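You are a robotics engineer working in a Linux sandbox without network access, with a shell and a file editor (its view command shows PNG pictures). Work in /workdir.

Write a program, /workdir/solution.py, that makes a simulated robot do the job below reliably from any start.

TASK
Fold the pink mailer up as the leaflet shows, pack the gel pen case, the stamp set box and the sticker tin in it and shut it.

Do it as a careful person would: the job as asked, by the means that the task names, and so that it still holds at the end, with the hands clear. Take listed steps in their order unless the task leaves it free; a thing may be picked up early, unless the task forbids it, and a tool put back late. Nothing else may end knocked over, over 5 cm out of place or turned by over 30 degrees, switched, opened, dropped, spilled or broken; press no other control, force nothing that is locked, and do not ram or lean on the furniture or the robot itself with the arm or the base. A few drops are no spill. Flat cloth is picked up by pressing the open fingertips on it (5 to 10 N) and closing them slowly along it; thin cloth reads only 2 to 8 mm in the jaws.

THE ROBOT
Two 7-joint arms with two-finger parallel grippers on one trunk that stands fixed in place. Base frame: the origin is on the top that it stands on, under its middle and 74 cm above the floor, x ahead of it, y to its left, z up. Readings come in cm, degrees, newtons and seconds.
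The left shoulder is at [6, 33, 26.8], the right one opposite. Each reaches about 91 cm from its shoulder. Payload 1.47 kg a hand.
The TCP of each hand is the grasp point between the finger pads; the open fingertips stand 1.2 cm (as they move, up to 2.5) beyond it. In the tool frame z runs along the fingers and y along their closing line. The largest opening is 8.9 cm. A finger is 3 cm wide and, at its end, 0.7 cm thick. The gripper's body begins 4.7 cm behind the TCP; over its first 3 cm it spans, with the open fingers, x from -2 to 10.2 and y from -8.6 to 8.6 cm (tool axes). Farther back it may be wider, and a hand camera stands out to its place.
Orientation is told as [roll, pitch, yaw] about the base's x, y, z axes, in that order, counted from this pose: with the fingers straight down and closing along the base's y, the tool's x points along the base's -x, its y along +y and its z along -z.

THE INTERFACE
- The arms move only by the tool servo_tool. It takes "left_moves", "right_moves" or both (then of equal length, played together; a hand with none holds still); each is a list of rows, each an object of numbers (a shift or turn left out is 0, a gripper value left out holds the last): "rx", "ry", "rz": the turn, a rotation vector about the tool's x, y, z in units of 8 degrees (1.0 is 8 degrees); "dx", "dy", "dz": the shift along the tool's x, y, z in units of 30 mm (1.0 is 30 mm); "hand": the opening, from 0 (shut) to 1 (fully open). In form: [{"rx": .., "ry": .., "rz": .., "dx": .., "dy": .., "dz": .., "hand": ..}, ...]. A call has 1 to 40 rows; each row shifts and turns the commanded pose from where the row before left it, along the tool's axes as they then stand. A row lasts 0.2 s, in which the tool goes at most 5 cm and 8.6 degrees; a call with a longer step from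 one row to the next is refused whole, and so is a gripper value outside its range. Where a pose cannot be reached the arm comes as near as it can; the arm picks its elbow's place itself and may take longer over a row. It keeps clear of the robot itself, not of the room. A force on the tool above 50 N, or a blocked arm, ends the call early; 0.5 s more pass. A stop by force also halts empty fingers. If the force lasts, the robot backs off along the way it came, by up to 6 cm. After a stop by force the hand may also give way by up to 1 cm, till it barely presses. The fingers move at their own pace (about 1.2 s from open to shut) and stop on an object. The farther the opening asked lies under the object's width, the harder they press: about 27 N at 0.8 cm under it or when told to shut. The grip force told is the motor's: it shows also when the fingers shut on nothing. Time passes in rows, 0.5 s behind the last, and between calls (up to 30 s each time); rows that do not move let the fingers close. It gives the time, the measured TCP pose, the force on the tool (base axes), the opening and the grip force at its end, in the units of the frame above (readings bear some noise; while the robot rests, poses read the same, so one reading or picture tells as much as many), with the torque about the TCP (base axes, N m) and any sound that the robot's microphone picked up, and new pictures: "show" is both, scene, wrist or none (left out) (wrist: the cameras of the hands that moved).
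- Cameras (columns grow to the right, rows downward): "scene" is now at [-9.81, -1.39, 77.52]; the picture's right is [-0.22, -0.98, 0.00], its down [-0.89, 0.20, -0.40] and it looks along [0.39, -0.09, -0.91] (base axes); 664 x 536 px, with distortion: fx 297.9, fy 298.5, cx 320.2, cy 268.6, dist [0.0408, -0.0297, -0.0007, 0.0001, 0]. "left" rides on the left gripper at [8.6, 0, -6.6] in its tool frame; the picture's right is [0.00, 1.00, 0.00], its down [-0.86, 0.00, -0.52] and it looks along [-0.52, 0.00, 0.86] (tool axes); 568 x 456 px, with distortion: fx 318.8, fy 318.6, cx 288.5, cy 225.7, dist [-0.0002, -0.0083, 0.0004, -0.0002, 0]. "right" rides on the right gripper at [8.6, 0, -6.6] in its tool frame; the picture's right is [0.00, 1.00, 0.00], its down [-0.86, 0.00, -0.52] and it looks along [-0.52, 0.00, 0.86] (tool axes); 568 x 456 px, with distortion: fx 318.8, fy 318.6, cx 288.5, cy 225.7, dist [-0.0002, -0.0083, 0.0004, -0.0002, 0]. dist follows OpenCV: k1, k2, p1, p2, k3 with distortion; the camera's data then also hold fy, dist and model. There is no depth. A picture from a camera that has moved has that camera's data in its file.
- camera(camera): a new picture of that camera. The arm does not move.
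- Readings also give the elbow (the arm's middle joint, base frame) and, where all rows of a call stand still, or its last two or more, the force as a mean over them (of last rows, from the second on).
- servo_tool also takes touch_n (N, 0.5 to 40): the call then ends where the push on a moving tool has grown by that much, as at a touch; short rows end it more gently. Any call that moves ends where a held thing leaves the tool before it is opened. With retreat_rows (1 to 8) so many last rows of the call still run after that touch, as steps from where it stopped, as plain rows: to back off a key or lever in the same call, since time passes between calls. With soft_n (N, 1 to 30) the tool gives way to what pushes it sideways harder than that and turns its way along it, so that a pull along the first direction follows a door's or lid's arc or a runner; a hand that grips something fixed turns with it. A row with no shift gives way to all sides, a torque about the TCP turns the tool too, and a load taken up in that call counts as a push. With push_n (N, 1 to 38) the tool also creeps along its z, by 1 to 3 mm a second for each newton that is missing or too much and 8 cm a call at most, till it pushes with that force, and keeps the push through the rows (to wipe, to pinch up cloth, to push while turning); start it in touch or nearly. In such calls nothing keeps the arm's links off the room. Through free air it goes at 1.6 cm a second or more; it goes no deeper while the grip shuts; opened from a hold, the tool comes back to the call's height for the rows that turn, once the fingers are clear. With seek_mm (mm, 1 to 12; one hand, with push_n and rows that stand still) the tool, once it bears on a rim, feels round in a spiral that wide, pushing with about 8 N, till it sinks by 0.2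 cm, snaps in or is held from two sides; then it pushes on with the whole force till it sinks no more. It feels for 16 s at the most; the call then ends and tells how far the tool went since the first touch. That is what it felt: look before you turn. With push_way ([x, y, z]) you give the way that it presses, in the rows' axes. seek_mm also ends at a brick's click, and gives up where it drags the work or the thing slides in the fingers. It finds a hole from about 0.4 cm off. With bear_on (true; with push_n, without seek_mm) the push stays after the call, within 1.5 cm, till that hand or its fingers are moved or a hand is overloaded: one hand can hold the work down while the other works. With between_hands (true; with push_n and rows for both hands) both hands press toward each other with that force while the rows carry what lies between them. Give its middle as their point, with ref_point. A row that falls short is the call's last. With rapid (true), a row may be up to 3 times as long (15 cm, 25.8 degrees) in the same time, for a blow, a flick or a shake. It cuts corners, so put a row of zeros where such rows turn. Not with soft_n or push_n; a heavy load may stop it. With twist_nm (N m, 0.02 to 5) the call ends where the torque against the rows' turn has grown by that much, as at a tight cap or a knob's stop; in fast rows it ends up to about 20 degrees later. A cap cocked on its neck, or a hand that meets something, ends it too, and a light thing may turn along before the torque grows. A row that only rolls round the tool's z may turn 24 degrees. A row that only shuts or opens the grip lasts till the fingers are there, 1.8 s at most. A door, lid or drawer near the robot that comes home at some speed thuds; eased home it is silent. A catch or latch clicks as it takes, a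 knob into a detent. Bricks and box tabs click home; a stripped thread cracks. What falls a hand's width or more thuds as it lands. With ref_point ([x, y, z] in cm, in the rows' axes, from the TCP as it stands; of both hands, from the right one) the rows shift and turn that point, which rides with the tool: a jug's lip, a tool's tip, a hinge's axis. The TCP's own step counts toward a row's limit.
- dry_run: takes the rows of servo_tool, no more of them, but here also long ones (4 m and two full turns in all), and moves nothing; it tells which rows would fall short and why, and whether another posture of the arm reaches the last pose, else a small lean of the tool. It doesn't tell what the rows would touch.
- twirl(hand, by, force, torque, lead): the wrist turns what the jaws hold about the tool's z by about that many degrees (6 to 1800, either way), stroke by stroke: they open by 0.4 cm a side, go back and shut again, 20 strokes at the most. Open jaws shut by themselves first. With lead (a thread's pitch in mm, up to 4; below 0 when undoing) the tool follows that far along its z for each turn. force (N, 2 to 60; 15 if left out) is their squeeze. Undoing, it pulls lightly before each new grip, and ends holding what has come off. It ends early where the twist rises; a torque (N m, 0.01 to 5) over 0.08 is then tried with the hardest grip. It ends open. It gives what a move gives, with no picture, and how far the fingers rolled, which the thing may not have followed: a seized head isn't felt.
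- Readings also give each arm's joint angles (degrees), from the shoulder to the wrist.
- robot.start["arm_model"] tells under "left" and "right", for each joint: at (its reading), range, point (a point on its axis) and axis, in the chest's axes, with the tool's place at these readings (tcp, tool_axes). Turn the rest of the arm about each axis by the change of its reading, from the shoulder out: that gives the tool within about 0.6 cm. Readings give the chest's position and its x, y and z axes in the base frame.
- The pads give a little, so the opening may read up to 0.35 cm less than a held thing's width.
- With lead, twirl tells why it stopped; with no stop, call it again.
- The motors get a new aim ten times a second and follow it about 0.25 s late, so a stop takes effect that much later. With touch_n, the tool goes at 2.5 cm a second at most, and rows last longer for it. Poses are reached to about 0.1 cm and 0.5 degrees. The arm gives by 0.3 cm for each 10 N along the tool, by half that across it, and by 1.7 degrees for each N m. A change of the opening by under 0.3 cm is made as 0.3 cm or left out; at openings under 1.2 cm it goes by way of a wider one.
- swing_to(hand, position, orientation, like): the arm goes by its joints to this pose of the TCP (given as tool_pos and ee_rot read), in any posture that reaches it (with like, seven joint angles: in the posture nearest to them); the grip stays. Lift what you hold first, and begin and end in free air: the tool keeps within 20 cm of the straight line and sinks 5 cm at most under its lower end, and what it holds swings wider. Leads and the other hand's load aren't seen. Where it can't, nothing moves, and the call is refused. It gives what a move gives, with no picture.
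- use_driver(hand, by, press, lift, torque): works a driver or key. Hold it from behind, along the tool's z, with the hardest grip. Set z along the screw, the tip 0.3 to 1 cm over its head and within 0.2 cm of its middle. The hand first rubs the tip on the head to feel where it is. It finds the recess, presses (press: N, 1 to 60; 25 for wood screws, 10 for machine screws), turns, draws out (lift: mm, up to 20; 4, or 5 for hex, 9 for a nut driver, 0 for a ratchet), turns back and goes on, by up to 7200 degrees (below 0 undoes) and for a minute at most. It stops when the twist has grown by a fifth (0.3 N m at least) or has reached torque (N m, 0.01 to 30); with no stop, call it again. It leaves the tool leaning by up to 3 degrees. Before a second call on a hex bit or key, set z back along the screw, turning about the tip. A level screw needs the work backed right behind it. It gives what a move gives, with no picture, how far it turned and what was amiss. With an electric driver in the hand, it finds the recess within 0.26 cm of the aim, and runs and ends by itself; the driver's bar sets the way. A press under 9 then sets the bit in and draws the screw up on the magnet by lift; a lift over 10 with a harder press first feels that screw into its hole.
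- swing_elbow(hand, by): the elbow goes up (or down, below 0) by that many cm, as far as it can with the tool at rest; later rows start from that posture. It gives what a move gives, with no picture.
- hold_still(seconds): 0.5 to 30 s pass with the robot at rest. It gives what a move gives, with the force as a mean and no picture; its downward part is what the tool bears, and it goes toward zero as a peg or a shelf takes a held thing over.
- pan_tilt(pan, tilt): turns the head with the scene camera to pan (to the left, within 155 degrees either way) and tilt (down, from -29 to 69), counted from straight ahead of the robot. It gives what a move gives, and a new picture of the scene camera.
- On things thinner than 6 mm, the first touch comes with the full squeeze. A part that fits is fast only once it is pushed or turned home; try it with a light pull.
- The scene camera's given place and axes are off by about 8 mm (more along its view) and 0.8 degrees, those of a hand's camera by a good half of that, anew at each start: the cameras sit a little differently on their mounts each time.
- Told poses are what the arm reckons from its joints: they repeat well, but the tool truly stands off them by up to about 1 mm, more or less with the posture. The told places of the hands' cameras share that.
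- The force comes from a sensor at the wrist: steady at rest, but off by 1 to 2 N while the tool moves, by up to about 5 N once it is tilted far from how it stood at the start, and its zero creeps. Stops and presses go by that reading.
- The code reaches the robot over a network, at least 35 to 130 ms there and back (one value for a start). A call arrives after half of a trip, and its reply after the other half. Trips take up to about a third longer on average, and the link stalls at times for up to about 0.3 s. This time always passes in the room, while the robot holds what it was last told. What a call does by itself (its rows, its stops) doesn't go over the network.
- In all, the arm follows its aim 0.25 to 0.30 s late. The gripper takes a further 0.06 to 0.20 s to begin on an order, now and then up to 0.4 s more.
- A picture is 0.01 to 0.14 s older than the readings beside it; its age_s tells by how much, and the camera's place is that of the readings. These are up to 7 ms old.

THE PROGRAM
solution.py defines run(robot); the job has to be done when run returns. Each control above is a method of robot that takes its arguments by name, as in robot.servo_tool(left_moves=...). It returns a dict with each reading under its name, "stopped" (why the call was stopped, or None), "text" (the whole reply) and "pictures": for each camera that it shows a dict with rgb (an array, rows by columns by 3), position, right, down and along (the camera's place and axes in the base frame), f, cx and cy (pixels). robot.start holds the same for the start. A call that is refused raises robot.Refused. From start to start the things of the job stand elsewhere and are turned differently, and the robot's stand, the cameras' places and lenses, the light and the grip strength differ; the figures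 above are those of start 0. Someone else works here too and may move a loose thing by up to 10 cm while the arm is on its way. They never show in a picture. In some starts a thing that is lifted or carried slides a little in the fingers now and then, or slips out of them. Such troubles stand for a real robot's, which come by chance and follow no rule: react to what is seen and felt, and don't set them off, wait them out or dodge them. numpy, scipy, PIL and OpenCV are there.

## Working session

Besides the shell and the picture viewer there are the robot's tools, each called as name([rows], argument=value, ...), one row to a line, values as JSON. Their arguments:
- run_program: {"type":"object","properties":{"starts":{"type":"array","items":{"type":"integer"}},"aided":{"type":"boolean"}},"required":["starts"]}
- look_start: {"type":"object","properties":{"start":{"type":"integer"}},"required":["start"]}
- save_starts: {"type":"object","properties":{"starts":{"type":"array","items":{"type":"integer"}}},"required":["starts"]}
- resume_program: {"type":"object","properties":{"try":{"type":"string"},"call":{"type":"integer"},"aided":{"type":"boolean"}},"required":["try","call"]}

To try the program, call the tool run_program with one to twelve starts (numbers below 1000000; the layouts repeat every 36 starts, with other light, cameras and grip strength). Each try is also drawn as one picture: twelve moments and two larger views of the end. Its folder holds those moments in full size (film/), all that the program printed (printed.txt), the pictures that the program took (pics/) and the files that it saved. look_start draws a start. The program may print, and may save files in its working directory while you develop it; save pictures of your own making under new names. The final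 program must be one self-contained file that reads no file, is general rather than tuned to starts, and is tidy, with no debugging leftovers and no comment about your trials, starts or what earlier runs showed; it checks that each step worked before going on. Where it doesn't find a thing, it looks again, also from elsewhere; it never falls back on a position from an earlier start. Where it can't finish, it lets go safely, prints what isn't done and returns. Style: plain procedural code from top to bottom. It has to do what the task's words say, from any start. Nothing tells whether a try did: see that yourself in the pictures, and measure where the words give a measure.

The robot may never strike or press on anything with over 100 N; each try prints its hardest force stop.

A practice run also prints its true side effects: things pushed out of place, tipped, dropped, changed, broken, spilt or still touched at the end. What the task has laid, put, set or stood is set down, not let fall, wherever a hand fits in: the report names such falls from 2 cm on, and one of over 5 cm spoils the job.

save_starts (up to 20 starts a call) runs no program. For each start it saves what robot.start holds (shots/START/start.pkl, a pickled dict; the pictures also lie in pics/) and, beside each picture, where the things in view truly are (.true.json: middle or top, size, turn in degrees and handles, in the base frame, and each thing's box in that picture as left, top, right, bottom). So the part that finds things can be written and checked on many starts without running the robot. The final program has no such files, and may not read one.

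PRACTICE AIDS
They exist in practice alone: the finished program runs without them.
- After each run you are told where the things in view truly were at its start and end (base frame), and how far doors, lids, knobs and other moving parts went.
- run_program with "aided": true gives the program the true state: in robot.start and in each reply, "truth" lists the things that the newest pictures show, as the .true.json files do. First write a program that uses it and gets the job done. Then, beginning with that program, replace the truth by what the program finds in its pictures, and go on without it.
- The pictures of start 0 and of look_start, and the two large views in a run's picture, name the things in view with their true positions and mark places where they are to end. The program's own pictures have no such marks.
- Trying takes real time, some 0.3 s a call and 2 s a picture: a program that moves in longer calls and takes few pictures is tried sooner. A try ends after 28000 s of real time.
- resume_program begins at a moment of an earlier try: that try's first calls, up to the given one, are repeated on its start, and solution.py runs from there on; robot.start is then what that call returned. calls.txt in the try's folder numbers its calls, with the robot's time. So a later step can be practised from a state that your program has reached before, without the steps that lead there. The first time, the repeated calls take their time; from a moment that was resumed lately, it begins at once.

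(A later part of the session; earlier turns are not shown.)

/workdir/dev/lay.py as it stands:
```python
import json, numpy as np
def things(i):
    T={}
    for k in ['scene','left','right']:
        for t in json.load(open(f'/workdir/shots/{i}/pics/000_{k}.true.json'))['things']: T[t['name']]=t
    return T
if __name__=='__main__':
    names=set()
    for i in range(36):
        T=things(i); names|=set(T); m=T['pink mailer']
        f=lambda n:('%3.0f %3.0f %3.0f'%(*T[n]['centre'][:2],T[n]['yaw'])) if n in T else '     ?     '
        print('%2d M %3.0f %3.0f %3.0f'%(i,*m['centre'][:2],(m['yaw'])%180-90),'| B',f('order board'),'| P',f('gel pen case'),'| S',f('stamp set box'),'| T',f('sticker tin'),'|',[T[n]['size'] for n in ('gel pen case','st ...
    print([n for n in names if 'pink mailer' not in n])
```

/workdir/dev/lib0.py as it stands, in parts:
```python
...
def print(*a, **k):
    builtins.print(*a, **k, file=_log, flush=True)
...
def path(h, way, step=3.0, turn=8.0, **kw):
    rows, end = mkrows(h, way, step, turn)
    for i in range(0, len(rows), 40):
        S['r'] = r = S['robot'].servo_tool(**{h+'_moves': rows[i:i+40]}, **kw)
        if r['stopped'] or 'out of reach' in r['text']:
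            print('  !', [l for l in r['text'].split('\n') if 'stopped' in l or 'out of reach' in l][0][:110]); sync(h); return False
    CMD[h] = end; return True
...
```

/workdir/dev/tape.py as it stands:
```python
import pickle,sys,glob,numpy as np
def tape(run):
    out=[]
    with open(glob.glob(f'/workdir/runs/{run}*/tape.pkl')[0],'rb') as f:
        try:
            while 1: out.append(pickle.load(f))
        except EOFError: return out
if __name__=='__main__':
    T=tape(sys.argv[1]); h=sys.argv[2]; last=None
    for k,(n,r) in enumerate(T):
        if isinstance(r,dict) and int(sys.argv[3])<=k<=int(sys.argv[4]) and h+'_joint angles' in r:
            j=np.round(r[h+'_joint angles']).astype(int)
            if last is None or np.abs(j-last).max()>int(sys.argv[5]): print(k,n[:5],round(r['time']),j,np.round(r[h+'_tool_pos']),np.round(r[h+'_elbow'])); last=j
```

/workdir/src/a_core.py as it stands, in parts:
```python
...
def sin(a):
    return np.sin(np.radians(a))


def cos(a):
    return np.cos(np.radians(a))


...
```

```bash
cd /workdir/dev; cat ../runs/111_start479/log.txt | cut -c1-220; cat fz.py; cat q14.py; grep -l "on table False" ../runs/1*/log.txt
```

```text
[11s c5] survey [0.6, 0.66, 0.45]
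[18s c9] survey [0.61, 0.66, 0.45]
[18s c9] == drag
[18s c9] lead left 137 [array([ 17., -16., -45.]), array([ 28., -25., -45.])] (np.float64(0.9), np.float64(0.0))
[29s c12] look l ok 0.96 moved(-0.5 -0.4 -1) | true (0.7 0.6 z0.2 y1 t0)
[37s c18] stopped: stopped in row 9 (left hand): the held thing left the tool; the commanded pose is now the measured one
[42s c21] look l ok 0.97 moved(-3.2 -0.1 -5) | true (0.7 0.6 z0.2 y1 t0)
[42s c21] lead right 68 [array([ 22., -22., -50.]), array([ 27., -23., -50.])] (np.float64(0.3), np.float64(0.7))
[44s c23] look l ok 0.97 moved(-0.1 0.0 0) | true (0.7 0.6 z0.2 y1 t0)
[52s c30] look l ok 0.97 moved(-1.8 -1.0 -1) | true (0.8 0.6 z0.2 y1 t0)
[52s c30] lead right 7 [array([ 25., -22., -51.]), array([ 28., -22., -51.])] (np.float64(0.2), np.float64(0.7))
[54s c32] look l ok 0.96 moved(-0.0 -0.0 0) | true (0.8 0.6 z0.2 y1 t0)
[62s c39] look l ok 0.97 moved(-0.9 -1.0 -1) | true (0.8 0.5 z0.2 y1 t0)
[62s c39] lead right 2 [array([ 27., -22., -52.])] (np.float64(0.2), np.float64(0.7))
[72s c42] untwist right [  3. -61. -26. 162. -12.  67. -47.] [-26. -48.  -3. 130.  12.  92. -65.]
[77s c46] look r ok 0.95 moved(1.5 0.2 0) | true (-0.7 0.3 z0.2 y1 t0)
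[80s c48] look r ok 0.95 moved(-1.0 -0.7 -0) | true (0.3 1.0 z0.2 y1 t0)
[84s c49] untwist left [-12.  36.  83. 100. -22.  72. -67.] [ 51.  12.   2.  75.  15.  92. -88.]
[89s c53] look l ok 0.98 moved(0.9 0.8 0) | true (-0.6 0.2 z0.2 y0 t0)
[93s c55] look l ok 0.95 moved(-0.9 0.6 -0) | true (0.3 -0.5 z0.2 y1 t0)
[93s c55] calibrated 4 0.93 {'left': array([ 0.4, -0. , -0.4,  0.2,  0.8, -0. ]), 'right': array([-0.8, -0.4,  0.9, -0.2,  0.3, -0.3])}
[93s c55] == raise_front right
[93s c55]   pin 3 18 1.0 -4.5
[98s c56] untwist right [-68. -76.  63. 154.  60.  92.  96.] [-41. -42.  27. 118.  19. 103. 124.]
[105s c61] look r ok 0.80 moved(-0.0 -0.1 -0) | true (0.0 0.2 z0.2 y0 t0)
[112s c68] look r ok 0.84 moved(0.0 0.1 -0) | true (-0.0 0.1 z0.2 y0 t0)
[117s c73]   on table False
[143s c86] look r ok 0.93 moved(-0.2 0.2 1) front=-2 | true (-0.0 0.0 z0.2 y-0 t0) front=-2
[143s c86] == drag
[143s c86] lead right 1 [array([ 27., -23., -51.])] (np.float64(0.2), np.float64(0.7))
[149s c89] untwist right [ 13. -62. -34. 160. -20.  67. -41.] [-25. -46.  -3. 129.  12.  91. -65.]
[153s c93] look r ok 0.96 moved(0.0 -0.0 -0) front=0 | true (-0.1 0.0 z0.2 y-0 t0) front=-2
[157s c95] look r ok 0.93 moved(-0.0 -0.0 0) front=-2 | true (-0.0 0.0 z0.2 y-0 t0) front=-2
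[160s c97] look l ok 0.95 moved(-0.0 0.0 0) front=-1 | true (-0.0 0.0 z0.2 y-0 t0) front=-2
[164s c99] look l ok 0.95 moved(-0.0 -0.1 -0) front=-1 | true (-0.0 0.1 z0.2 y-0 t0) front=-2
[164s c99] calibrated 4 0.95 {'left': array([ 0.4, -0.1, -0.4,  0.1,  0.8,  0. ]), 'right': array([-0.8, -0.4,  0.8, -0.2,  0.3, -0.2])}
[164s c99] == raise_front right
[164s c99]   pin 3 18 1.0 -4.5
[169s c100] untwist right [-66. -73.  62. 154.  58.  89.  98.] [-41. -42.  27. 118.  19. 103. 124.]
[176s c105] look r ok 0.83 moved(-0.1 -0.1 -0) front=-0 | true (0.0 0.1 z0.2 y-0 t0) front=-2
[183s c112] look r ok 0.80 moved(0.1 0.1 -0) front=-0 | true (-0.0 0.0 z0.2 y-0 t0) front=-2
[189s c117]   on table False
[214s c130] look r ok 0.93 moved(-0.2 0.2 0) front=-2 | true (-0.0 0.0 z0.2 y-0 t0) front=-2
[214s c130] == drag
[214s c130] lead right 1 [array([ 27., -22., -51.])] (np.float64(0.2), np.float64(0.7))
[220s c133] untwist right [ 13. -61. -33. 160. -20.  68. -41.] [-24. -46.  -3. 129.  12.  91. -65.]
[224s c137] look r ok 0.95 moved(0.0 -0.1 -0) front=0 | true (-0.1 0.1 z0.2 y-0 t0) front=-2
[228s c139] look r ok 0.92 moved(-0.1 0.0 0) front=-2 | true (-0.0 0.1 z0.2 y-0 t0) front=-2
[231s c141] look l ok 0.95 moved(0.0 -0.0 0) front=-2 | true (-0.0 0.1 z0.2 y-1 t0) front=-2
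[235s c143] look l ok 0.95 moved(0.0 -0.0 -0) front=-1 | true (-0.0 0.1 z0.2 y-0 t0) front=-2
[235s c143] calibrated 4 0.94 {'left': array([ 0.4, -0. , -0.4,  0.2,  0.8,  0. ]), 'right': array([-0.8, -0.5,  0.8, -0.3,  0.3, -0.3])}
[235s c143] == raise_front right
[235s c143]   pin 4 18 1.0 -4.5
[240s c144] untwist right [-66. -73.  62. 154.  58.  89.  98.] [-41. -42.  27. 118.  19. 103. 124.]
[248s c149] look r ok 0.87 moved(-0.1 -0.1 -0) front=-0 | true (0.0 0.2 z0.2 y-0 t0) front=-2
[254s c156] look r ok 0.79 moved(0.1 0.1 -0) front=-1 | true (0.0 0.1 z0.2 y-0 t0) front=-2
[260s c161]   on table False
[285s c174] look r ok 0.93 moved(-0.2 0.2 0) front=-3 | true (-0.1 0.0 z0.2 y0 t0) front=-2
[285s c174] == drag
[285s c174] lead right 1 [array([ 27., -22., -50.])] (np.float64(0.2), np.float64(0.7))
[291s c177] untwist right [ 13. -62. -34. 160. -20.  68. -41.] [-24. -46.  -3. 129.  12.  91. -65.]
[295s c181] look r ok 0.93 moved(0.0 -0.0 -0) front=0 | true (-0.1 0.0 z0.2 y0 t0) front=-2
[299s c183] look r ok 0.93 moved(-0.0 0.1 0) front=-3 | true (-0.1 -0.0 z0.2 y0 t0) front=-2
[302s c185] look l ok 0.96 moved(0.1 -0.1 -0) front=-1 | true (-0.1 0.0 z0.2 y0 t0) front=-2
[306s c187] look l ok 0.95 moved(-0.0 -0.0 -0) front=-1 | true (-0.1 0.0 z0.2 y0 t0) front=-2
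[306s c187] calibrated 4 0.94 {'left': array([ 0.4, -0. , -0.4,  0.2,  0.7,  0. ]), 'right': array([-0.8, -0.5,  0.9, -0.2,  0.3, -0.2])}
[306s c187] == raise_front right
[306s c187]   pin 4 18 1.0 -4.5
[311s c188] untwist right [-65. -72.  62. 154.  58.  88.  98.] [-40. -42.  27. 118.  20. 103. 124.]
[318s c193] look r ok 0.80 moved(-0.1 -0.1 -0) front=-1 | true (-0.0 0.2 z0.2 y0 t0) front=-2
[326s c201] look r ok 0.80 moved(0.1 0.0 -0) front=-1 | true (0.1 0.2 z0.2 y-1 t0) front=-2
[331s c206]   on table False
[357s c219] look r ok 0.93 moved(-0.2 0.2 1) front=-2 | true (-0.0 0.1 z0.2 y-0 t0) front=-2
[357s c219] == drag
[357s c219] lead right 1 [array([ 27., -22., -50.])] (np.float64(0.2), np.float64(0.7))
[362s c222] untwist right [ 14. -61. -33. 160. -19.  67. -41.] [-23. -46.  -3. 129.  12.  91. -65.]
[367s c226] look r ok 0.95 moved(0.1 0.0 -0) front=0 | true (-0.1 0.0 z0.2 y-0 t0) front=-2
[370s c228] look r ok 0.93 moved(-0.1 0.0 0) front=-2 | true (-0.0 -0.0 z0.2 y-0 t0) front=-2
[374s c230] look l ok 0.96 moved(0.0 -0.1 0) front=-1 | true (-0.1 0.1 z0.2 y-0 t0) front=-2
[377s c232] look l ok 0.95 moved(-0.0 -0.0 -0) front=-0 | true (-0.0 0.1 z0.2 y-0 t0) front=-2
[377s c232] calibrated 4 0.94 {'left': array([ 0.4,  0. , -0.4,  0.2,  0.7, -0. ]), 'right': array([-0.8, -0.5,  0.9, -0.2,  0.4, -0.3])}
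[377s c232] == raise_front right
[377s c232]   pin 5 18 1.0 -4.5
[382s c233] untwist right [-63. -70.  62. 154.  57.  86.  99.] [-40. -42.  27. 118.  20. 103. 124.]
[390s c238] look r ok 0.82 moved(-0.1 -0.2 -0) front=-1 | true (0.0 0.3 z0.2 y-0 t0) front=-2
[397s c245] look r ok 0.85 moved(0.0 0.0 0) front=0 | true (0.1 0.2 z0.2 y-0 t0) front=-2
[403s c250]   on table True
[417s c257] plan tuck 14 [array([30., -9., 16.])] (np.float64(1.9), np.float64(12.2))
[425s c258]   tilt 0.0
[431s c259] == raise_back right
[433s c262] look l ok 0.94 moved(0.1 0.1 0) | true (0.1 0.0 z0.2 y-0 t0)
[433s c262]   pin back 2
[449s c272] stopped: stopped in row 4 (left hand): the arm was blocked (upper arm on something outside); the commanded pose is now the measured one
[449s c272] TROUBLE anew the left hand could not go its way
[449s c272] == take_anew right
[461s c278] look r BAD 0.08 moved(0.0 0.0 0) back=0 front=52 | true (-10.9 0.1 z5.8 y-2 t58) lfe=-24 front=10 lo=-18
[463s c280] look r BAD 0.11 moved(0.0 0.0 0) back=0 front=52 | true (-10.9 0.1 z5.8 y-2 t58) lfe=-24 lo=-18 front=10
[466s c282] look r BAD 0.28 moved(0.0 0.0 0) back=0 front=52 | true (-10.9 0.1 z5.8 y-2 t58) lfe=-24 lo=-18 front=10 back=56
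[466s c282] TROUBLE anew the mailer is not to be seen as it should be
[466s c282] == take_anew right
[471s c286] look r BAD 0.07 moved(0.0 0.0 0) back=0 front=52 | true (-10.9 0.1 z5.8 y-2 t58) lfe=-24 front=10 lo=-18
[473s c288] look r BAD 0.10 moved(0.0 0.0 0) back=0 front=52 | true (-10.9 0.1 z5.8 y-2 t58) lfe=-24 lo=-18 front=10
[475s c290] look r BAD 0.07 moved(0.0 0.0 0) back=0 front=52 | true (-10.9 0.1 z5.8 y-2 t58) lfe=-24 lo=-18 front=10 back=56
[475s c290] TROUBLE anew the mailer is not to be seen as it should be
[475s c290] == take_anew right
[480s c294] look r BAD 0.06 moved(0.0 0.0 0) back=0 front=52 | true (-10.9 0.1 z5.8 y-2 t58) lfe=-24 front=10 lo=-18
[482s c296] look r BAD 0.11 moved(0.0 0.0 0) back=0 front=52 | true (-10.9 0.1 z5.8 y-2 t58) lfe=-24 lo=-18 front=10
[484s c298] look r BAD 0.28 moved(0.0 0.0 0) back=0 front=52 | true (-10.9 0.1 z5.8 y-2 t58) lfe=-24 lo=-18 front=10 back=56
[484s c298] TROUBLE anew the mailer is not to be seen as it should be
[484s c298] == take_anew right
[489s c302] look r BAD 0.06 moved(0.0 0.0 0) back=0 front=52 | true (-10.9 0.1 z5.8 y-2 t58) lfe=-24 front=10 lo=-18
[491s c304] look r BAD 0.11 moved(0.0 0.0 0) back=0 front=52 | true (-10.9 0.1 z5.8 y-2 t58) lfe=-24 lo=-18 front=10
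[494s c306] look r BAD 0.05 moved(0.0 0.0 0) back=0 front=52 | true (-10.9 0.1 z5.8 y-2 t58) lfe=-24 lo=-18 front=10 back=56
[494s c306] TROUBLE anew the mailer is not to be seen as it should be
[494s c306] TROUBLE the mailer is not to be seen as it should be
from tape import *
T=tape(sys.argv[1])
for k in range(int(sys.argv[2]),int(sys.argv[3])+1):
    r=T[k][1]
    if isinstance(r,dict) and 'left_tool_pos' in r: print(k,T[k][0][:3],*[f"{h[0]}{np.round(r[h+'_tool_pos'],2)} F{np.round(r[h+'_wrist_force']).astype(int)} w{r[h+'_gripper_width']:.1f}"+(f" {np.round(r[h+'_joint angles']).astype(int)}" if h in sys.argv[4:] else '') for h in('left','right')])
import sys,re,glob,os
from tape import *
for run in sorted(glob.glob('../runs/11[01]_*')):
    name=os.path.basename(run)
    log=open(run+'/log.txt').read().splitlines()
    T=tape(name)
    for i,l in enumerate(log):
        m=re.match(r'\[\d+s c(\d+)\] == raise_front (\w+)',l)
        if m: h=m.group(2)
        m=re.match(r'\[\d+s c(\d+)\]   on table (\w+)',l)
        if not m: continue
        c=int(m.group(1))
        ks=[k for k in range(c-5,c+5) if isinstance(T[k][1],dict) and h+'_tool_pos' in T[k][1] and T[k][1][h+'_tool_pos'][2]<2.0]
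        t0=np.array(T[ks[0]][1][h+'_ft_torque']); yaw=np.radians(T[ks[0]][1][h+'_ee_rot'][2]); 
        ax=np.array([np.cos(yaw),np.sin(yaw),0])*(1 if h=='right' else -1)
        print(name[-3:],m.group(2)[0],round(np.degrees(yaw)),' '.join(f"{'*' if k==c else ''}{T[k][1][h+'_tool_pos'][2]:.2f}:{T[k][1][h+'_wrist_force'][2]:.1f}/{(T[k][1][h+'_ft_torque']-t0)@ax:+.2f}" for k in ks))
../runs/110_start457/log.txt
../runs/110_start464/log.txt
../runs/111_start477/log.txt
../runs/111_start479/log.txt
```

```bash
cd /workdir/dev; grep -n "on table\|raise_front\|^.*plan tuck" ../runs/110_start457/log.txt ../runs/110_start464/log.txt ../runs/111_start477/log.txt | cut -c1-120; python3 q14.py | cut -c1-220; python3 fz.py 111_start479 68 80 | cut -c1-200;  python3 fz.py 111_start479 245 256 | cut -c1-200
```

```text
../runs/110_start457/log.txt:10:[38s c19] == raise_front right
../runs/110_start457/log.txt:14:[57s c34]   on table False
../runs/110_start457/log.txt:15:[72s c42] plan tuck 6 [array([ 41., -20.,  -2.])] (np.float64(0.6), np.float64(0.0))
../runs/110_start464/log.txt:10:[38s c19] == raise_front right
../runs/110_start464/log.txt:14:[59s c35]   on table False
../runs/110_start464/log.txt:15:[73s c43] plan tuck 3 [array([ 44., -25.,  -1.])] (np.float64(0.3), np.float64(0.0))
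../runs/111_start477/log.txt:10:[40s c19] == raise_front right
../runs/111_start477/log.txt:14:[61s c36]   on table False
../runs/111_start477/log.txt:23:[101s c59] == raise_front right
../runs/111_start477/log.txt:27:[122s c76]   on table False
../runs/111_start477/log.txt:28:[136s c84] plan tuck 2 [array([ 42., -21.,  -0.])] (np.float64(0.3), np.float64(0.0))
447 T 77 1.70:-0.2/+0.00 1.63:-0.2/+0.02 1.53:-0.1/+0.02 1.48:1.5/-0.10 *1.41:4.5/-0.24 1.41:4.2/-0.32 1.40:4.1/-0.28
457 F 94 1.69:0.5/+0.00 1.62:0.1/+0.04 1.43:0.0/+0.01 1.33:0.4/+0.04 *1.30:1.8/+0.11 1.50:0.3/+0.03 1.59:-0.2/+0.00 1.80:-0.1/-0.05
463 T 60 1.70:0.4/+0.00 1.62:0.3/+0.00 1.54:0.4/-0.00 *1.46:3.0/-0.19 1.45:1.3/-0.15 1.42:1.0/-0.19
464 F 89 1.65:-0.4/+0.00 1.54:0.1/-0.01 1.45:-0.3/+0.00 1.38:-0.2/-0.02 *1.24:1.8/+0.13 1.43:-0.2/-0.01 1.61:-0.1/-0.04 1.77:-0.5/-0.05
465 T 54 1.73:-0.1/+0.00 1.61:-0.5/-0.02 1.53:-0.3/-0.01 1.46:2.1/-0.10 *1.40:3.7/-0.22 1.39:7.3/-0.36 1.38:7.0/-0.30
466 T 66 1.70:0.4/+0.00 1.62:0.5/-0.01 1.54:0.2/-0.04 1.49:2.6/-0.12 *1.43:3.8/-0.19 1.42:6.9/-0.39 1.40:6.2/-0.46
467 T 105 1.69:0.1/+0.00 1.62:0.1/+0.01 1.51:0.0/+0.02 1.46:2.2/-0.06 *1.41:3.4/-0.15 1.40:6.2/-0.36 1.38:8.0/-0.27
468 T 125 1.75:0.4/+0.00 1.65:0.2/+0.02 1.47:0.2/+0.02 1.44:2.5/-0.08 *1.38:3.5/-0.13 1.36:6.1/-0.32 1.35:7.3/-0.30
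469 T 84 1.76:-0.4/+0.00 1.64:0.1/+0.04 1.47:0.9/-0.04 1.45:1.9/-0.09 *1.39:3.0/-0.11 1.37:5.3/-0.28 1.35:5.4/-0.24
470 T 125 1.67:0.5/+0.00 1.58:0.5/+0.00 1.52:1.1/+0.03 *1.46:3.2/-0.16 1.48:3.0/-0.18 1.46:2.5/-0.22
472 T 94 1.67:0.3/+0.00 1.55:-0.1/-0.02 1.50:0.6/-0.05 *1.43:2.9/-0.15 1.40:2.2/-0.23 1.39:2.0/-0.18
473 T 112 1.64:0.2/+0.00 1.61:0.2/+0.01 1.51:0.7/-0.01 *1.46:3.3/-0.13 1.43:6.1/-0.30 1.43:3.8/-0.19
476 T 73 1.69:0.0/+0.00 1.64:-0.2/-0.03 1.54:-0.2/+0.02 1.48:2.2/-0.09 *1.44:4.3/-0.17 1.41:7.0/-0.36 1.39:6.3/-0.30
477 F 97 1.63:0.0/+0.00 1.57:0.2/+0.00 1.48:0.2/+0.01 1.31:0.5/+0.02 *1.30:1.6/+0.08 1.50:0.0/-0.00 1.70:3.3/-0.13 1.74:2.8/-0.13
477 F 96 1.66:0.1/+0.00 1.62:0.1/+0.01 1.43:0.2/-0.01 1.35:0.4/-0.03 *1.26:2.1/+0.05 1.37:0.3/-0.04 1.61:0.5/-0.04 1.69:1.1/-0.07
478 T 56 1.73:0.3/+0.00 1.63:0.2/+0.00 1.49:0.2/-0.02 *1.44:2.9/-0.14 1.40:6.4/-0.36 1.38:6.4/-0.41
479 F 39 1.75:0.3/+0.00 1.63:0.1/-0.00 1.52:0.2/+0.00 1.37:0.0/-0.02 *1.28:1.4/+0.10 1.49:0.3/-0.02 1.51:0.7/-0.03 1.54:0.3/-0.00
479 F 39 1.79:0.4/+0.00 1.64:0.1/-0.01 1.52:0.4/+0.01 1.33:0.1/+0.03 *1.26:2.3/+0.09 1.45:0.0/+0.00 1.46:0.8/-0.05 1.50:0.8/-0.06
479 F 40 1.78:0.1/+0.00 1.63:0.2/-0.01 1.56:0.0/+0.00 1.36:0.1/+0.01 *1.30:1.7/+0.07 1.47:-0.1/+0.01 1.57:0.4/+0.00 1.51:1.1/-0.07
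479 F 40 1.77:-0.1/+0.00 1.66:0.1/-0.00 1.47:-0.1/-0.02 1.38:0.2/-0.04 *1.26:3.3/+0.13 1.48:0.2/-0.02 1.47:0.6/-0.06 1.52:1.0/-0.07
479 T 40 1.77:-0.4/+0.00 1.63:-0.2/+0.01 1.54:-0.3/-0.02 1.36:-0.3/-0.01 *1.27:0.8/+0.03 1.18:1.0/-0.06 1.10:9.8/+0.28
480 T 56 1.76:0.1/+0.00 1.63:0.0/+0.03 1.51:0.0/-0.01 1.48:1.6/-0.08 *1.40:4.1/-0.20 1.39:5.9/-0.36 1.38:5.9/-0.31
481 T 88 1.73:-0.2/+0.00 1.62:-0.3/+0.01 1.51:-0.1/-0.01 1.48:2.0/-0.10 *1.42:3.4/-0.18 1.39:5.1/-0.34 1.39:5.4/-0.22 1.42:-0.3/-0.02 1.41:0.0/-0.03
481 T 87 1.65:0.0/+0.00 1.60:0.1/+0.00 1.53:0.2/+0.01 *1.49:2.8/-0.12 1.41:3.3/-0.25 1.39:3.0/-0.26
482 T -68 1.72:0.0/+0.00 1.62:-0.2/-0.00 1.47:-0.2/+0.00 1.37:0.0/+0.04 *1.29:0.0/+0.03 1.25:1.2/+0.03 1.27:3.0/-0.00
485 T 57 1.70:0.0/+0.00 1.63:0.1/+0.03 1.56:0.1/+0.01 1.45:1.7/+0.00 *1.37:3.1/-0.12 1.35:4.1/-0.16 1.35:3.9/-0.02
487 T 89 1.71:0.2/+0.00 1.67:0.3/+0.05 1.51:0.5/+0.06 1.48:1.2/+0.01 *1.40:2.8/-0.08 1.39:5.0/-0.22 1.38:3.6/-0.21
491 T 128 1.69:0.1/+0.00 1.59:0.1/+0.01 1.51:0.2/+0.03 1.47:2.5/-0.07 *1.40:3.6/-0.13 1.39:7.2/-0.32 1.38:7.3/-0.24
498 T 56 1.67:0.3/+0.00 1.60:0.0/+0.04 1.42:0.1/+0.03 1.40:1.8/+0.01 *1.36:2.8/-0.09 1.33:5.5/-0.30 1.32:4.5/-0.15
69 ser l[ 32.05 -14.76   2.44] F[-2  2 31] w0.0 r[ 36.23 -26.56   1.75] F[0 0 0] w8.9
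70 ser l[ 32.05 -14.76   2.44] F[-2  1 31] w0.0 r[ 36.26 -26.6    1.63] F[0 0 0] w8.9
71 ser l[ 32.05 -14.76   2.44] F[-2  2 31] w0.0 r[ 36.25 -26.57   1.52] F[0 0 0] w8.9
72 ser l[ 32.05 -14.76   2.44] F[-3  2 32] w0.0 r[ 36.24 -26.62   1.37] F[0 0 0] w8.9
73 ser l[ 32.05 -14.76   2.44] F[-2  2 31] w0.0 r[ 36.24 -26.63   1.28] F[0 0 1] w8.9
74 ser l[ 32.05 -14.76   2.44] F[-2  1 31] w0.0 r[ 36.26 -26.61   1.49] F[0 0 0] w8.9
75 ser l[ 32.05 -14.76   2.44] F[-2  2 31] w0.0 r[ 35.65 -25.8    1.51] F[0 0 1] w8.9
76 ser l[ 32.06 -14.76   2.44] F[-2  1 31] w0.0 r[ 35.4  -25.62   1.54] F[ 0 -1  0] w8.9
77 ser l[ 32.06 -14.77   2.44] F[-2  2 31] w0.0 r[ 34.28 -24.27   5.31] F[ 0 -1  0] w8.9
78 ser l[ 32.06 -14.77   2.44] F[-2  2 31] w0.0 r[ 28.52 -25.54   5.33] F[0 0 0] w8.9
79 ser l[ 32.06 -14.77   2.44] F[-2  1 31] w0.0 r[ 30.94 -29.03   5.2 ] F[0 0 0] w0.0
80 ser l[ 32.06 -14.77   2.44] F[-2  1 31] w0.0 r[ 30.92 -29.01   5.2 ] F[0 0 0] w0.0
246 ser l[ 31.08 -13.81   2.43] F[-2  2 30] w0.0 r[ 36.06 -25.68   1.77] F[0 0 0] w8.8
247 ser l[ 31.08 -13.81   2.43] F[-2  2 31] w0.0 r[ 36.09 -25.68   1.63] F[0 0 0] w8.8
248 ser l[ 31.08 -13.81   2.43] F[-2  3 31] w0.0 r[ 36.07 -25.69   1.54] F[0 0 0] w8.8
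249 ser l[ 31.08 -13.81   2.43] F[-2  4 32] w0.0 r[ 36.06 -25.69   1.36] F[0 0 0] w8.8
250 ser l[ 31.08 -13.81   2.43] F[-2  3 31] w0.0 r[ 36.09 -25.69   1.27] F[0 0 1] w8.8
251 ser l[ 31.08 -13.81   2.43] F[-2  3 31] w0.0 r[ 35.77 -25.25   1.18] F[ 7 -9  1] w9.0
252 ser l[ 31.08 -13.8    2.43] F[-2  3 31] w0.0 r[ 35.78 -25.22   1.1 ] F[  5 -15  10] w9.0
253 ser l[ 31.   -13.71   2.44] F[-4  5 32] w0.0 r[ 34.49 -23.83   5.73] F[  6 -14   8] w8.9
254 ser l[ 31.   -13.72   2.44] F[-3  5 32] w0.0 r[ 28.45 -24.86   5.44] F[ 3 -2 -1] w8.9
255 ser l[ 31.   -13.73   2.44] F[-3  4 32] w0.0 r[ 30.68 -28.12   5.24] F[-1  4  2] w0.3
256 ser l[ 31.01 -13.73   2.44] F[-3  4 32] w0.0 r[ 30.69 -28.13   5.24] F[-1  3  2] w0.3
```

```bash
cd /workdir/dev; python3 fz.py 111_start479 257 275 left | cut -c1-200; python3 - <<'EOF'
import lay
for i in (11,3,19):
    print(i)
    for n,t in lay.things(i).items(): print('  ',n,t.get('centre'),t.get('size'),t.get('yaw'))
EOF
ls ../runs/111_start479/ ../runs/111_start479/film
```

```text
257 ser l[ 30.65 -13.13  11.6 ] F[0 0 1] w0.0 [ 57   9   7 134  73  11   0] r[ 30.82 -28.23   5.26] F[-1  1  3] w0.3
258 ser l[ 44.66 -14.98  24.22] F[-1 -1  0] w0.0 [ 43  31  -1  75  26  79 -14] r[ 30.86 -28.27   5.26] F[0 0 4] w0.3
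259 ser l[30.56 10.46 24.24] F[-1  0  1] w0.0 [ 35 -44  -1 158  21  48  39] r[37.2  -7.75  5.21] F[-1 -1  4] w0.3
260 ser l[30.55 10.43 24.24] F[-1  0  1] w0.0 [ 35 -44  -1 158  21  48  39] r[35.94 -8.08  5.43] F[0 1 1] w0.3
261 ser l[30.45 10.32 24.25] F[0 0 1] w0.0 [ 35 -44   0 158  21  48  40] r[35.95 -8.05  5.44] F[0 1 1] w0.3
263 ser l[17.24 -3.62 15.01] F[-1  1  2] w0.0 [ 22 -44  76 161 129  12 -79] r[35.95 -8.06  5.44] F[0 1 1] w0.3
264 ser l[17.31 -3.57  3.37] F[-1  0  1] w0.0 [ -1 -61 110 158 160  30 -87] r[35.95 -8.05  5.44] F[0 0 1] w0.3
265 ser l[17.24 -3.64  3.05] F[-3  2 11] w0.0 [ -1 -61 110 158 161  30 -87] r[35.96 -8.06  5.44] F[0 1 1] w0.3
266 ser l[17.24 -3.64  3.04] F[-4  2 16] w0.0 [ -1 -62 111 158 162  30 -87] r[35.96 -8.06  5.44] F[0 0 0] w0.3
267 ser l[17.2  -3.69  3.03] F[-4  2 15] w0.0 [ -1 -62 111 158 162  30 -87] r[ 21.74 -12.24  16.6 ] F[4 1 5] w0.3
268 ser l[17.2  -3.69  3.03] F[-4  2 15] w0.0 [ -1 -62 111 158 162  30 -87] r[ 21.74 -12.24  16.6 ] F[4 0 7] w0.3
269 ser l[17.2  -3.69  3.03] F[-4  2 15] w0.0 [ -1 -62 111 158 162  30 -87] r[ 21.75 -12.24  16.6 ] F[ 3 -1  9] w0.3
270 ser l[17.2  -3.69  3.03] F[-4  2 15] w0.0 [ -1 -62 111 158 162  30 -87] r[ 21.76 -12.23  16.6 ] F[ 3 -2 11] w0.3
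271 ser l[17.2  -3.69  3.03] F[-4  2 15] w0.0 [ -1 -62 111 158 162  30 -87] r[ 21.79 -12.22  16.6 ] F[ 2 -4 16] w0.3
272 ser l[15.6  -0.99  8.17] F[-2  1  2] w0.0 [ 15 -50  94 163 156  18 -90] r[ 21.74 -12.17  16.71] F[2 1 3] w0.3
273 ser l[30.71 10.39 24.19] F[-1  0  0] w0.0 [115 -42 -54 132 145 -52 -86] r[ 21.7  -12.14  16.74] F[0 1 4] w0.3
274 ser l[30.71 10.39 24.19] F[-1  0  0] w0.0 [115 -42 -54 132 145 -52 -86] r[ 21.63 -12.15  16.73] F[ 0  0 -1] w2.4
275 ser l[30.71 10.39 24.19] F[-1  0  0] w0.0 [115 -42 -54 132 145 -52 -86] r[ 21.83 -12.18  24.62] F[ 0  1 -1] w2.4
11
   pink mailer [17.5, -16.4, 0.2] [19.1, 11.5, 0.3] 45.0
   gel pen case [42.1, 3.7, 1.4] [13.5, 4.0, 1.6] 155.0
   pink mailer inside None [14.7, 8.8] 45.0
   stamp set box [45.7, 11.4, 1.5] [9.5, 4.8, 1.7] 155.0
   sticker tin [49.2, 19.1, 1.4] [7.0, 4.5, 1.6] 155.0
   order board [45.7, 11.4, 0.3] [16.0, 26.0, 0.6] 155.0
   pink mailer right front ear [32.2, -14.4, 0.2] None None
   pink mailer front wall [23.9, -22.9, 0.2] None None
   pink mailer right inner wall [31.9, -2.1, 0.2] None None
   pink mailer right outer wall [26.7, -7.3, 0.2] None None
   pink mailer right wall top [29.3, -4.7, 0.2] None None
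   pink mailer right back ear [19.5, -1.7, 0.2] None None
   pink mailer left front ear [15.5, -31.1, 0.2] None None
   pink mailer right lid wing [12.5, 4.1, 0.2] None None
   pink mailer left outer wall [8.3, -25.6, 0.2] None None
   pink mailer back wall [11.1, -10.0, 0.2] None None
3
   pink mailer [67.9, -43.8, 0.2] [19.1, 11.5, 0.3] 106.0
   gel pen case [46.7, -25.8, 1.4] [13.5, 4.0, 1.6] 169.0
   pink mailer inside None [14.7, 8.8] 106.0
   stamp set box [48.3, -17.5, 1.5] [9.5, 4.8, 1.7] 169.0
   sticker tin [50.0, -9.1, 1.4] [7.0, 4.5, 1.6] 169.0
   pink mailer lid [50.6, -48.8, 0.2] None None
   pink mailer tuck flap [42.3, -51.2, 0.2] None None
   pink mailer right lid wing [47.5, -38.3, 0.2] None None
   pink mailer back wall [59.2, -46.4, 0.2] None None
   pink mailer left lid wing [53.6, -59.3, 0.2] None None
   pink mailer right back ear [56.0, -35.0, 0.2] None None
   mailer leaflet [30.8, -66.5, 13.3] [42.0, 19.3, 26.5] 136.0
   order board [48.3, -17.5, 0.3] [16.0, 26.0, 0.6] 169.0
   pink mailer left back ear [62.6, -57.7, 0.2] None None
   pink mailer right outer wall [64.3, -31.4, 0.2] None None
   pink mailer right inner wall [62.3, -24.4, 0.2] None None
19
   pink mailer [43.7, -56.6, 0.2] [19.1, 11.5, 0.3] 87.0
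   gel pen case [34.6, -27.1, 1.4] [13.5, 4.0, 1.6] -117.0
   pink mailer inside None [14.7, 8.8] 87.0
   stamp set box [27.0, -23.3, 1.5] [9.5, 4.8, 1.7] -117.0
   sticker tin [19.5, -19.4, 1.4] [7.0, 4.5, 1.6] -117.0
   burnisher [51.5, 9.0, 1.2] [7.5, 3.5, 2.4] 94.0
   caddy [36.5, 13.0, 1.8] [15.0, 17.0, 3.5] 90.0
   pink mailer back wall [34.6, -56.2, 0.2] None None
   pink mailer right back ear [35.3, -44.4, 0.2] None None
   pink mailer right outer wall [44.3, -43.7, 0.2] None None
   pink mailer lid [25.6, -55.8, 0.2] None None
   pink mailer front wall [52.7, -57.0, 0.2] None None
   pink mailer right wall top [44.4, -40.0, 0.2] None None
   pink mailer right lid wing [26.1, -44.8, 0.2] None None
   pink mailer left back ear [34.2, -68.0, 0.2] None None
   pink mailer right front ear [53.2, -45.2, 0.2] None None
../runs/111_start479/:
calls.txt
film
film.png
log.txt
pics
printed.txt
shots.pkl
solution.py
tape.pkl

../runs/111_start479/film:
00_0s.png
01_23s.png
02_46s.png
03_72s.png
04_103s.png
05_131s.png
06_164s.png
07_206s.png
08_262s.png
09_328s.png
10_409s.png
11_496s.png
```

```bash
cd /workdir/dev; cat > q21.py <<'EOF'
import sys,re,glob,os
from tape import *
for run in sorted(glob.glob('../runs/11[01]_*')):
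    name=os.path.basename(run)
    log=open(run+'/log.txt').read().splitlines()
    T=tape(name)
    for i,l in enumerate(log):
        m=re.match(r'\[\d+s c(\d+)\] == raise_front (\w+)',l)
        if m: h=m.group(2)
        m=re.match(r'\[\d+s c(\d+)\]   on table (\w+)',l)
        if not m: continue
        c=int(m.group(1)); r=lambda k:T[k][1]
        yaw=np.radians(r(c)[h+'_ee_rot'][2]); ax=np.array([np.sin(yaw),-np.cos(yaw),0])*(1 if h=='right' else -1)
        p0=np.array(r(c)[h+'_tool_pos']); f0=np.array(r(c)[h+'_wrist_force'])
        print(name[-3:],m.group(2)[0],' | '.join(f"x{(r(k)[h+'_tool_pos']-p0)@ax:5.2f} z{r(k)[h+'_tool_pos'][2]:.2f} F{(r(k)[h+'_wrist_force']-f0)@ax:5.1f} {r(k)[h+'_wrist_force'][2]:4.1f}" for k in range(c,c+5) if isinstance(r(k),dict) and h+'_tool_pos' in r(k)), log[i+1][:40])
EOF
python3 q21.py
```

```text
447 T x 0.00 z1.41 F  0.0  4.5 | x-0.47 z1.41 F  8.6  4.2 | x-0.50 z1.40 F 15.2  4.1 | x-2.49 z5.85 F 13.1  7.4 | x-5.71 z5.46 F  2.0 -0.9 [83s c47] plan tuck 11 [array([ 40., -19
457 F x 0.00 z1.30 F  0.0  1.8 | x-0.05 z1.50 F -0.2  0.3 | x-0.74 z1.59 F  4.9 -0.2 | x-0.77 z1.80 F  9.0 -0.1 | x-2.44 z5.77 F  9.4  3.5 [72s c42] plan tuck 6 [array([ 41., -20.
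463 T x 0.00 z1.46 F  0.0  3.0 | x-0.44 z1.45 F 10.6  1.3 | x-0.48 z1.42 F 14.5  1.0 | x-2.30 z5.88 F 12.7  6.3 | x-5.46 z5.49 F  4.5  1.3 [80s c46] plan tuck 5 [array([ 42., -22.
464 F x 0.00 z1.24 F  0.0  1.8 | x-0.05 z1.43 F  0.6 -0.2 | x-0.57 z1.61 F  7.0 -0.1 | x-0.64 z1.77 F 12.3 -0.5 | x-2.40 z5.84 F 11.0  3.5 [73s c43] plan tuck 3 [array([ 44., -25.
465 T x 0.00 z1.40 F  0.0  3.7 | x-0.74 z1.39 F  4.5  7.3 | x-0.76 z1.38 F 10.8  7.0 | x-2.58 z5.80 F 12.2  6.0 | x-5.64 z5.45 F  2.6 -0.3 [84s c50] plan tuck 11 [array([ 42., -23
466 T x 0.00 z1.43 F  0.0  3.8 | x-0.64 z1.42 F  4.1  6.9 | x-0.66 z1.40 F  8.8  6.2 | x-2.48 z5.79 F 11.8  5.4 | x-5.57 z5.47 F  3.4  0.4 [102s c56] plan tuck 7 [array([ 40., -18
467 T x 0.00 z1.41 F  0.0  3.4 | x-0.65 z1.40 F  3.8  6.2 | x-0.84 z1.38 F  4.9  8.0 | x-2.55 z5.70 F  9.1  2.6 | x-5.64 z5.54 F  3.3  0.4 [89s c51] plan tuck 11 [array([ 41., -20
468 T x 0.00 z1.38 F  0.0  3.5 | x-0.56 z1.36 F  3.4  6.1 | x-0.76 z1.35 F  6.1  7.3 | x-2.56 z5.70 F  8.5  3.0 | x-5.63 z5.50 F  3.0  0.8 [81s c44] plan tuck 10 [array([ 44., -25
469 T x 0.00 z1.39 F  0.0  3.0 | x-0.70 z1.37 F  4.3  5.3 | x-0.72 z1.35 F  7.9  5.4 | x-2.46 z5.75 F 10.4  4.0 | x-5.55 z5.44 F  3.4  0.9 [75s c42] plan tuck 4 [array([ 40., -19.
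470 T x 0.00 z1.46 F  0.0  3.2 | x-0.67 z1.48 F  7.0  3.0 | x-0.73 z1.46 F 11.2  2.5 | x-2.50 z5.70 F  9.7  3.1 | x-5.54 z5.56 F  4.0  1.0 [98s c53] plan tuck 7 [array([ 40., -14.
472 T x 0.00 z1.43 F  0.0  2.9 | x-0.54 z1.40 F  7.8  2.2 | x-0.56 z1.39 F 12.0  2.0 | x-2.34 z5.83 F 11.2  4.6 | x-5.55 z5.48 F  2.5  1.4 [77s c45] plan tuck 10 [array([ 41., -21
473 T x 0.00 z1.46 F  0.0  3.3 | x-0.59 z1.43 F  3.7  6.1 | x-0.73 z1.43 F  8.4  3.8 | x-2.43 z5.70 F  9.4  2.8 | x-5.58 z5.46 F  3.8  0.7 [78s c44] plan tuck 10 [array([ 45., -31
476 T x 0.00 z1.44 F  0.0  4.3 | x-0.65 z1.41 F  3.3  7.0 | x-0.68 z1.39 F  8.9  6.3 | x-2.50 z5.80 F 11.7  5.5 | x-5.56 z5.45 F  2.7  0.7 [79s c47] plan tuck 8 [array([ 41., -22.
477 F x 0.00 z1.30 F  0.0  1.6 | x-0.04 z1.50 F -0.4  0.0 | x-0.81 z1.70 F  1.8  3.3 | x-1.17 z1.74 F  1.6  2.8 | x-3.13 z5.27 F -0.3  0.0 [86s c49] look r ok 0.95 moved(-0.3 0.6 
477 F x 0.00 z1.26 F  0.0  2.1 | x 0.00 z1.37 F  0.3  0.3 | x-0.75 z1.61 F  5.4  0.5 | x-0.79 z1.69 F  8.0  1.1 | x-2.90 z5.32 F  4.2 -0.7 [136s c84] plan tuck 2 [array([ 42., -21
478 T x 0.00 z1.44 F  0.0  2.9 | x-0.58 z1.40 F  6.8  6.4 | x-0.61 z1.38 F 13.0  6.4 | x-2.42 z5.68 F 14.9  7.3 | x-5.55 z5.48 F  4.0  0.6 [80s c46] plan tuck 10 [array([ 40., -18
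479 F x 0.00 z1.28 F  0.0  1.4 | x-0.00 z1.49 F  0.1  0.3 | x-1.02 z1.51 F  0.3  0.7 | x-1.31 z1.54 F  0.7  0.3 | x-3.07 z5.31 F  0.6 -0.1 [143s c86] look r ok 0.93 moved(-0.2 0.2
479 F x 0.00 z1.26 F  0.0  2.3 | x 0.00 z1.45 F -0.3  0.0 | x-0.96 z1.46 F  0.1  0.8 | x-1.28 z1.50 F -0.5  0.8 | x-3.05 z5.31 F -0.4  0.0 [214s c130] look r ok 0.93 moved(-0.2 0.
479 F x 0.00 z1.30 F  0.0  1.7 | x-0.02 z1.47 F  0.1 -0.1 | x-0.98 z1.57 F  0.2  0.4 | x-1.32 z1.51 F  0.4  1.1 | x-3.08 z5.33 F  0.1  0.3 [285s c174] look r ok 0.93 moved(-0.2 0.
479 F x 0.00 z1.26 F  0.0  3.3 | x 0.03 z1.48 F  1.4  0.2 | x-0.91 z1.47 F  1.9  0.6 | x-1.29 z1.52 F  1.0  1.0 | x-3.09 z5.38 F  1.8 -0.1 [357s c219] look r ok 0.93 moved(-0.2 0.
479 T x 0.00 z1.27 F  0.0  0.8 | x-0.54 z1.18 F 10.9  1.0 | x-0.56 z1.10 F 14.8  9.8 | x-2.45 z5.73 F 15.1  8.2 | x-5.58 z5.44 F  2.9 -0.6 [417s c257] plan tuck 14 [array([30., -9
480 T x 0.00 z1.40 F  0.0  4.1 | x-0.57 z1.39 F  6.9  5.9 | x-0.60 z1.38 F 14.0  5.9 | x-2.55 z5.83 F 13.0  7.2 | x-5.60 z5.46 F  3.1  0.0 [89s c51] plan tuck 10 [array([ 41., -19
481 T x 0.00 z1.42 F  0.0  3.4 | x-0.50 z1.39 F  7.9  5.1 | x-0.52 z1.39 F 13.8  5.4 | x-0.67 z1.42 F -0.2 -0.3 | x-0.66 z1.41 F -0.1  0.0 [67s c41] stopped: stopped in row 2 (lef
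481 T x 0.00 z1.49 F  0.0  2.8 | x-0.51 z1.41 F  9.0  3.3 | x-0.56 z1.39 F 14.4  3.0 | x-2.49 z5.83 F 12.4  5.7 | x-5.49 z5.51 F  4.2  1.0 [136s c84] plan tuck 12 [array([ 38., -1
482 T x 0.00 z1.29 F  0.0  0.0 | x-0.53 z1.25 F  7.2  1.2 | x-0.55 z1.27 F 11.4  3.0 | x-2.39 z5.81 F 10.0  4.3 | x-5.50 z5.50 F  3.6  0.3 [71s c41] plan tuck 3 [array([41., 19., 
485 T x 0.00 z1.37 F  0.0  3.1 | x-0.49 z1.35 F  7.2  4.1 | x-0.51 z1.35 F 12.2  3.9 | x-2.37 z5.85 F 11.1  5.0 | x-5.55 z5.51 F  3.9  0.6 [142s c81] plan tuck 12 [array([ 46., -3
487 T x 0.00 z1.40 F  0.0  2.8 | x-0.68 z1.39 F  3.8  5.0 | x-0.70 z1.38 F  9.7  3.6 | x-2.52 z5.79 F  9.1  3.7 | x-5.59 z5.57 F  4.1  0.8 [112s c68] plan tuck 1 [array([ 47., -52
491 T x 0.00 z1.40 F  0.0  3.6 | x-0.51 z1.39 F  4.0  7.2 | x-0.64 z1.38 F  7.2  7.3 | x-2.47 z5.75 F  9.4  3.7 | x-5.54 z5.48 F  3.6  0.9 [127s c71] plan tuck 8 [array([ 40., -21
498 T x 0.00 z1.36 F  0.0  2.8 | x-0.60 z1.33 F  3.1  5.5 | x-0.62 z1.32 F  8.7  4.5 | x-2.41 z5.76 F  9.2  3.3 | x-5.56 z5.48 F  3.3  1.3 [141s c88] plan tuck 15 [array([ 42., -3
```

```bash
cd /workdir/dev; python3 - <<'EOF'
from tape import *
T=tape('111_start479')
for k in range(258,275):
    r=T[k][1]
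    if isinstance(r,dict) and 'left_elbow' in r: print(k,r['left_elbow'],r['left_tool_pos'],r['left_ee_rot'])
print(T[272][1]['text'][:600])
EOF
cat ../runs/111_start479/printed.txt | cut -c1-300 | head -40
```

```text
258 [20.4, 19.8, 49.21] [44.66, -14.98, 24.22] [25.1, 0.1, 130.5]
259 [-7.49, 42.59, 51.51] [30.56, 10.46, 24.24] [25.2, -0.2, -163.9]
260 [-7.49, 42.59, 51.51] [30.55, 10.43, 24.24] [25.2, -0.2, -164.0]
261 [-7.61, 42.6, 51.49] [30.45, 10.32, 24.25] [25.2, -0.1, -163.5]
263 [-14.09, 35.52, 48.59] [17.24, -3.62, 15.01] [0.3, 48.2, 118.8]
264 [-20.38, 27.71, 39.6] [17.31, -3.57, 3.37] [0.3, 48.1, 118.7]
265 [-20.5, 27.59, 39.2] [17.24, -3.64, 3.05] [0.6, 48.3, 119.0]
266 [-20.59, 27.71, 39.11] [17.24, -3.64, 3.04] [0.6, 48.5, 119.1]
267 [-20.61, 27.69, 39.01] [17.2, -3.69, 3.03] [-0.1, 48.6, 118.7]
268 [-20.61, 27.69, 39.01] [17.2, -3.69, 3.03] [-0.1, 48.6, 118.7]
269 [-20.61, 27.69, 39.01] [17.2, -3.69, 3.03] [-0.1, 48.6, 118.7]
270 [-20.61, 27.69, 39.01] [17.2, -3.69, 3.03] [0.0, 48.6, 118.8]
271 [-20.61, 27.69, 39.01] [17.2, -3.69, 3.03] [0.0, 48.6, 118.8]
272 [-17.31, 33.89, 45.39] [15.6, -0.99, 8.17] [0.5, 48.4, 119.9]
273 [17.11, 46.71, 50.81] [30.71, 10.39, 24.19] [25.2, 0.1, -163.6]
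274 [17.11, 46.71, 50.81] [30.71, 10.39, 24.19] [25.2, 0.1, -163.7]
time: 448.9
left_tool_pos: [15.6, -0.99, 8.17]
left_ee_rot: [0.5, 48.4, 119.9]
left_wrist_force: [-1.9, 1.1, 1.6]
left_ft_torque: [0.11, 0.02, 0.08]
left_gripper_width: 0.0
left_gripper_force: 15.0
left_joint angles: [15.1, -49.9, 94.4, 163.3, 155.6, 18.3, -90.4]
left_elbow: [-17.31, 33.89, 45.39]
left hand out of reach, approached as far as the arm can: row 3 (row 3: the arm would meet the robot's body; short by 0.5 cm and 0.0 degrees)
right_tool_pos: [21.74, -12.17, 16.71]
right_ee_rot: [-6.2, -15.2, 107.0]
right_wrist_force: [2.1, 0.6, 2.7]
right_ft_torque: [0.02, -0.16, -0.16]
right_grippe
Not done: folding the mailer, packing it, shutting it; the mailer is not to be seen as it should be.
```

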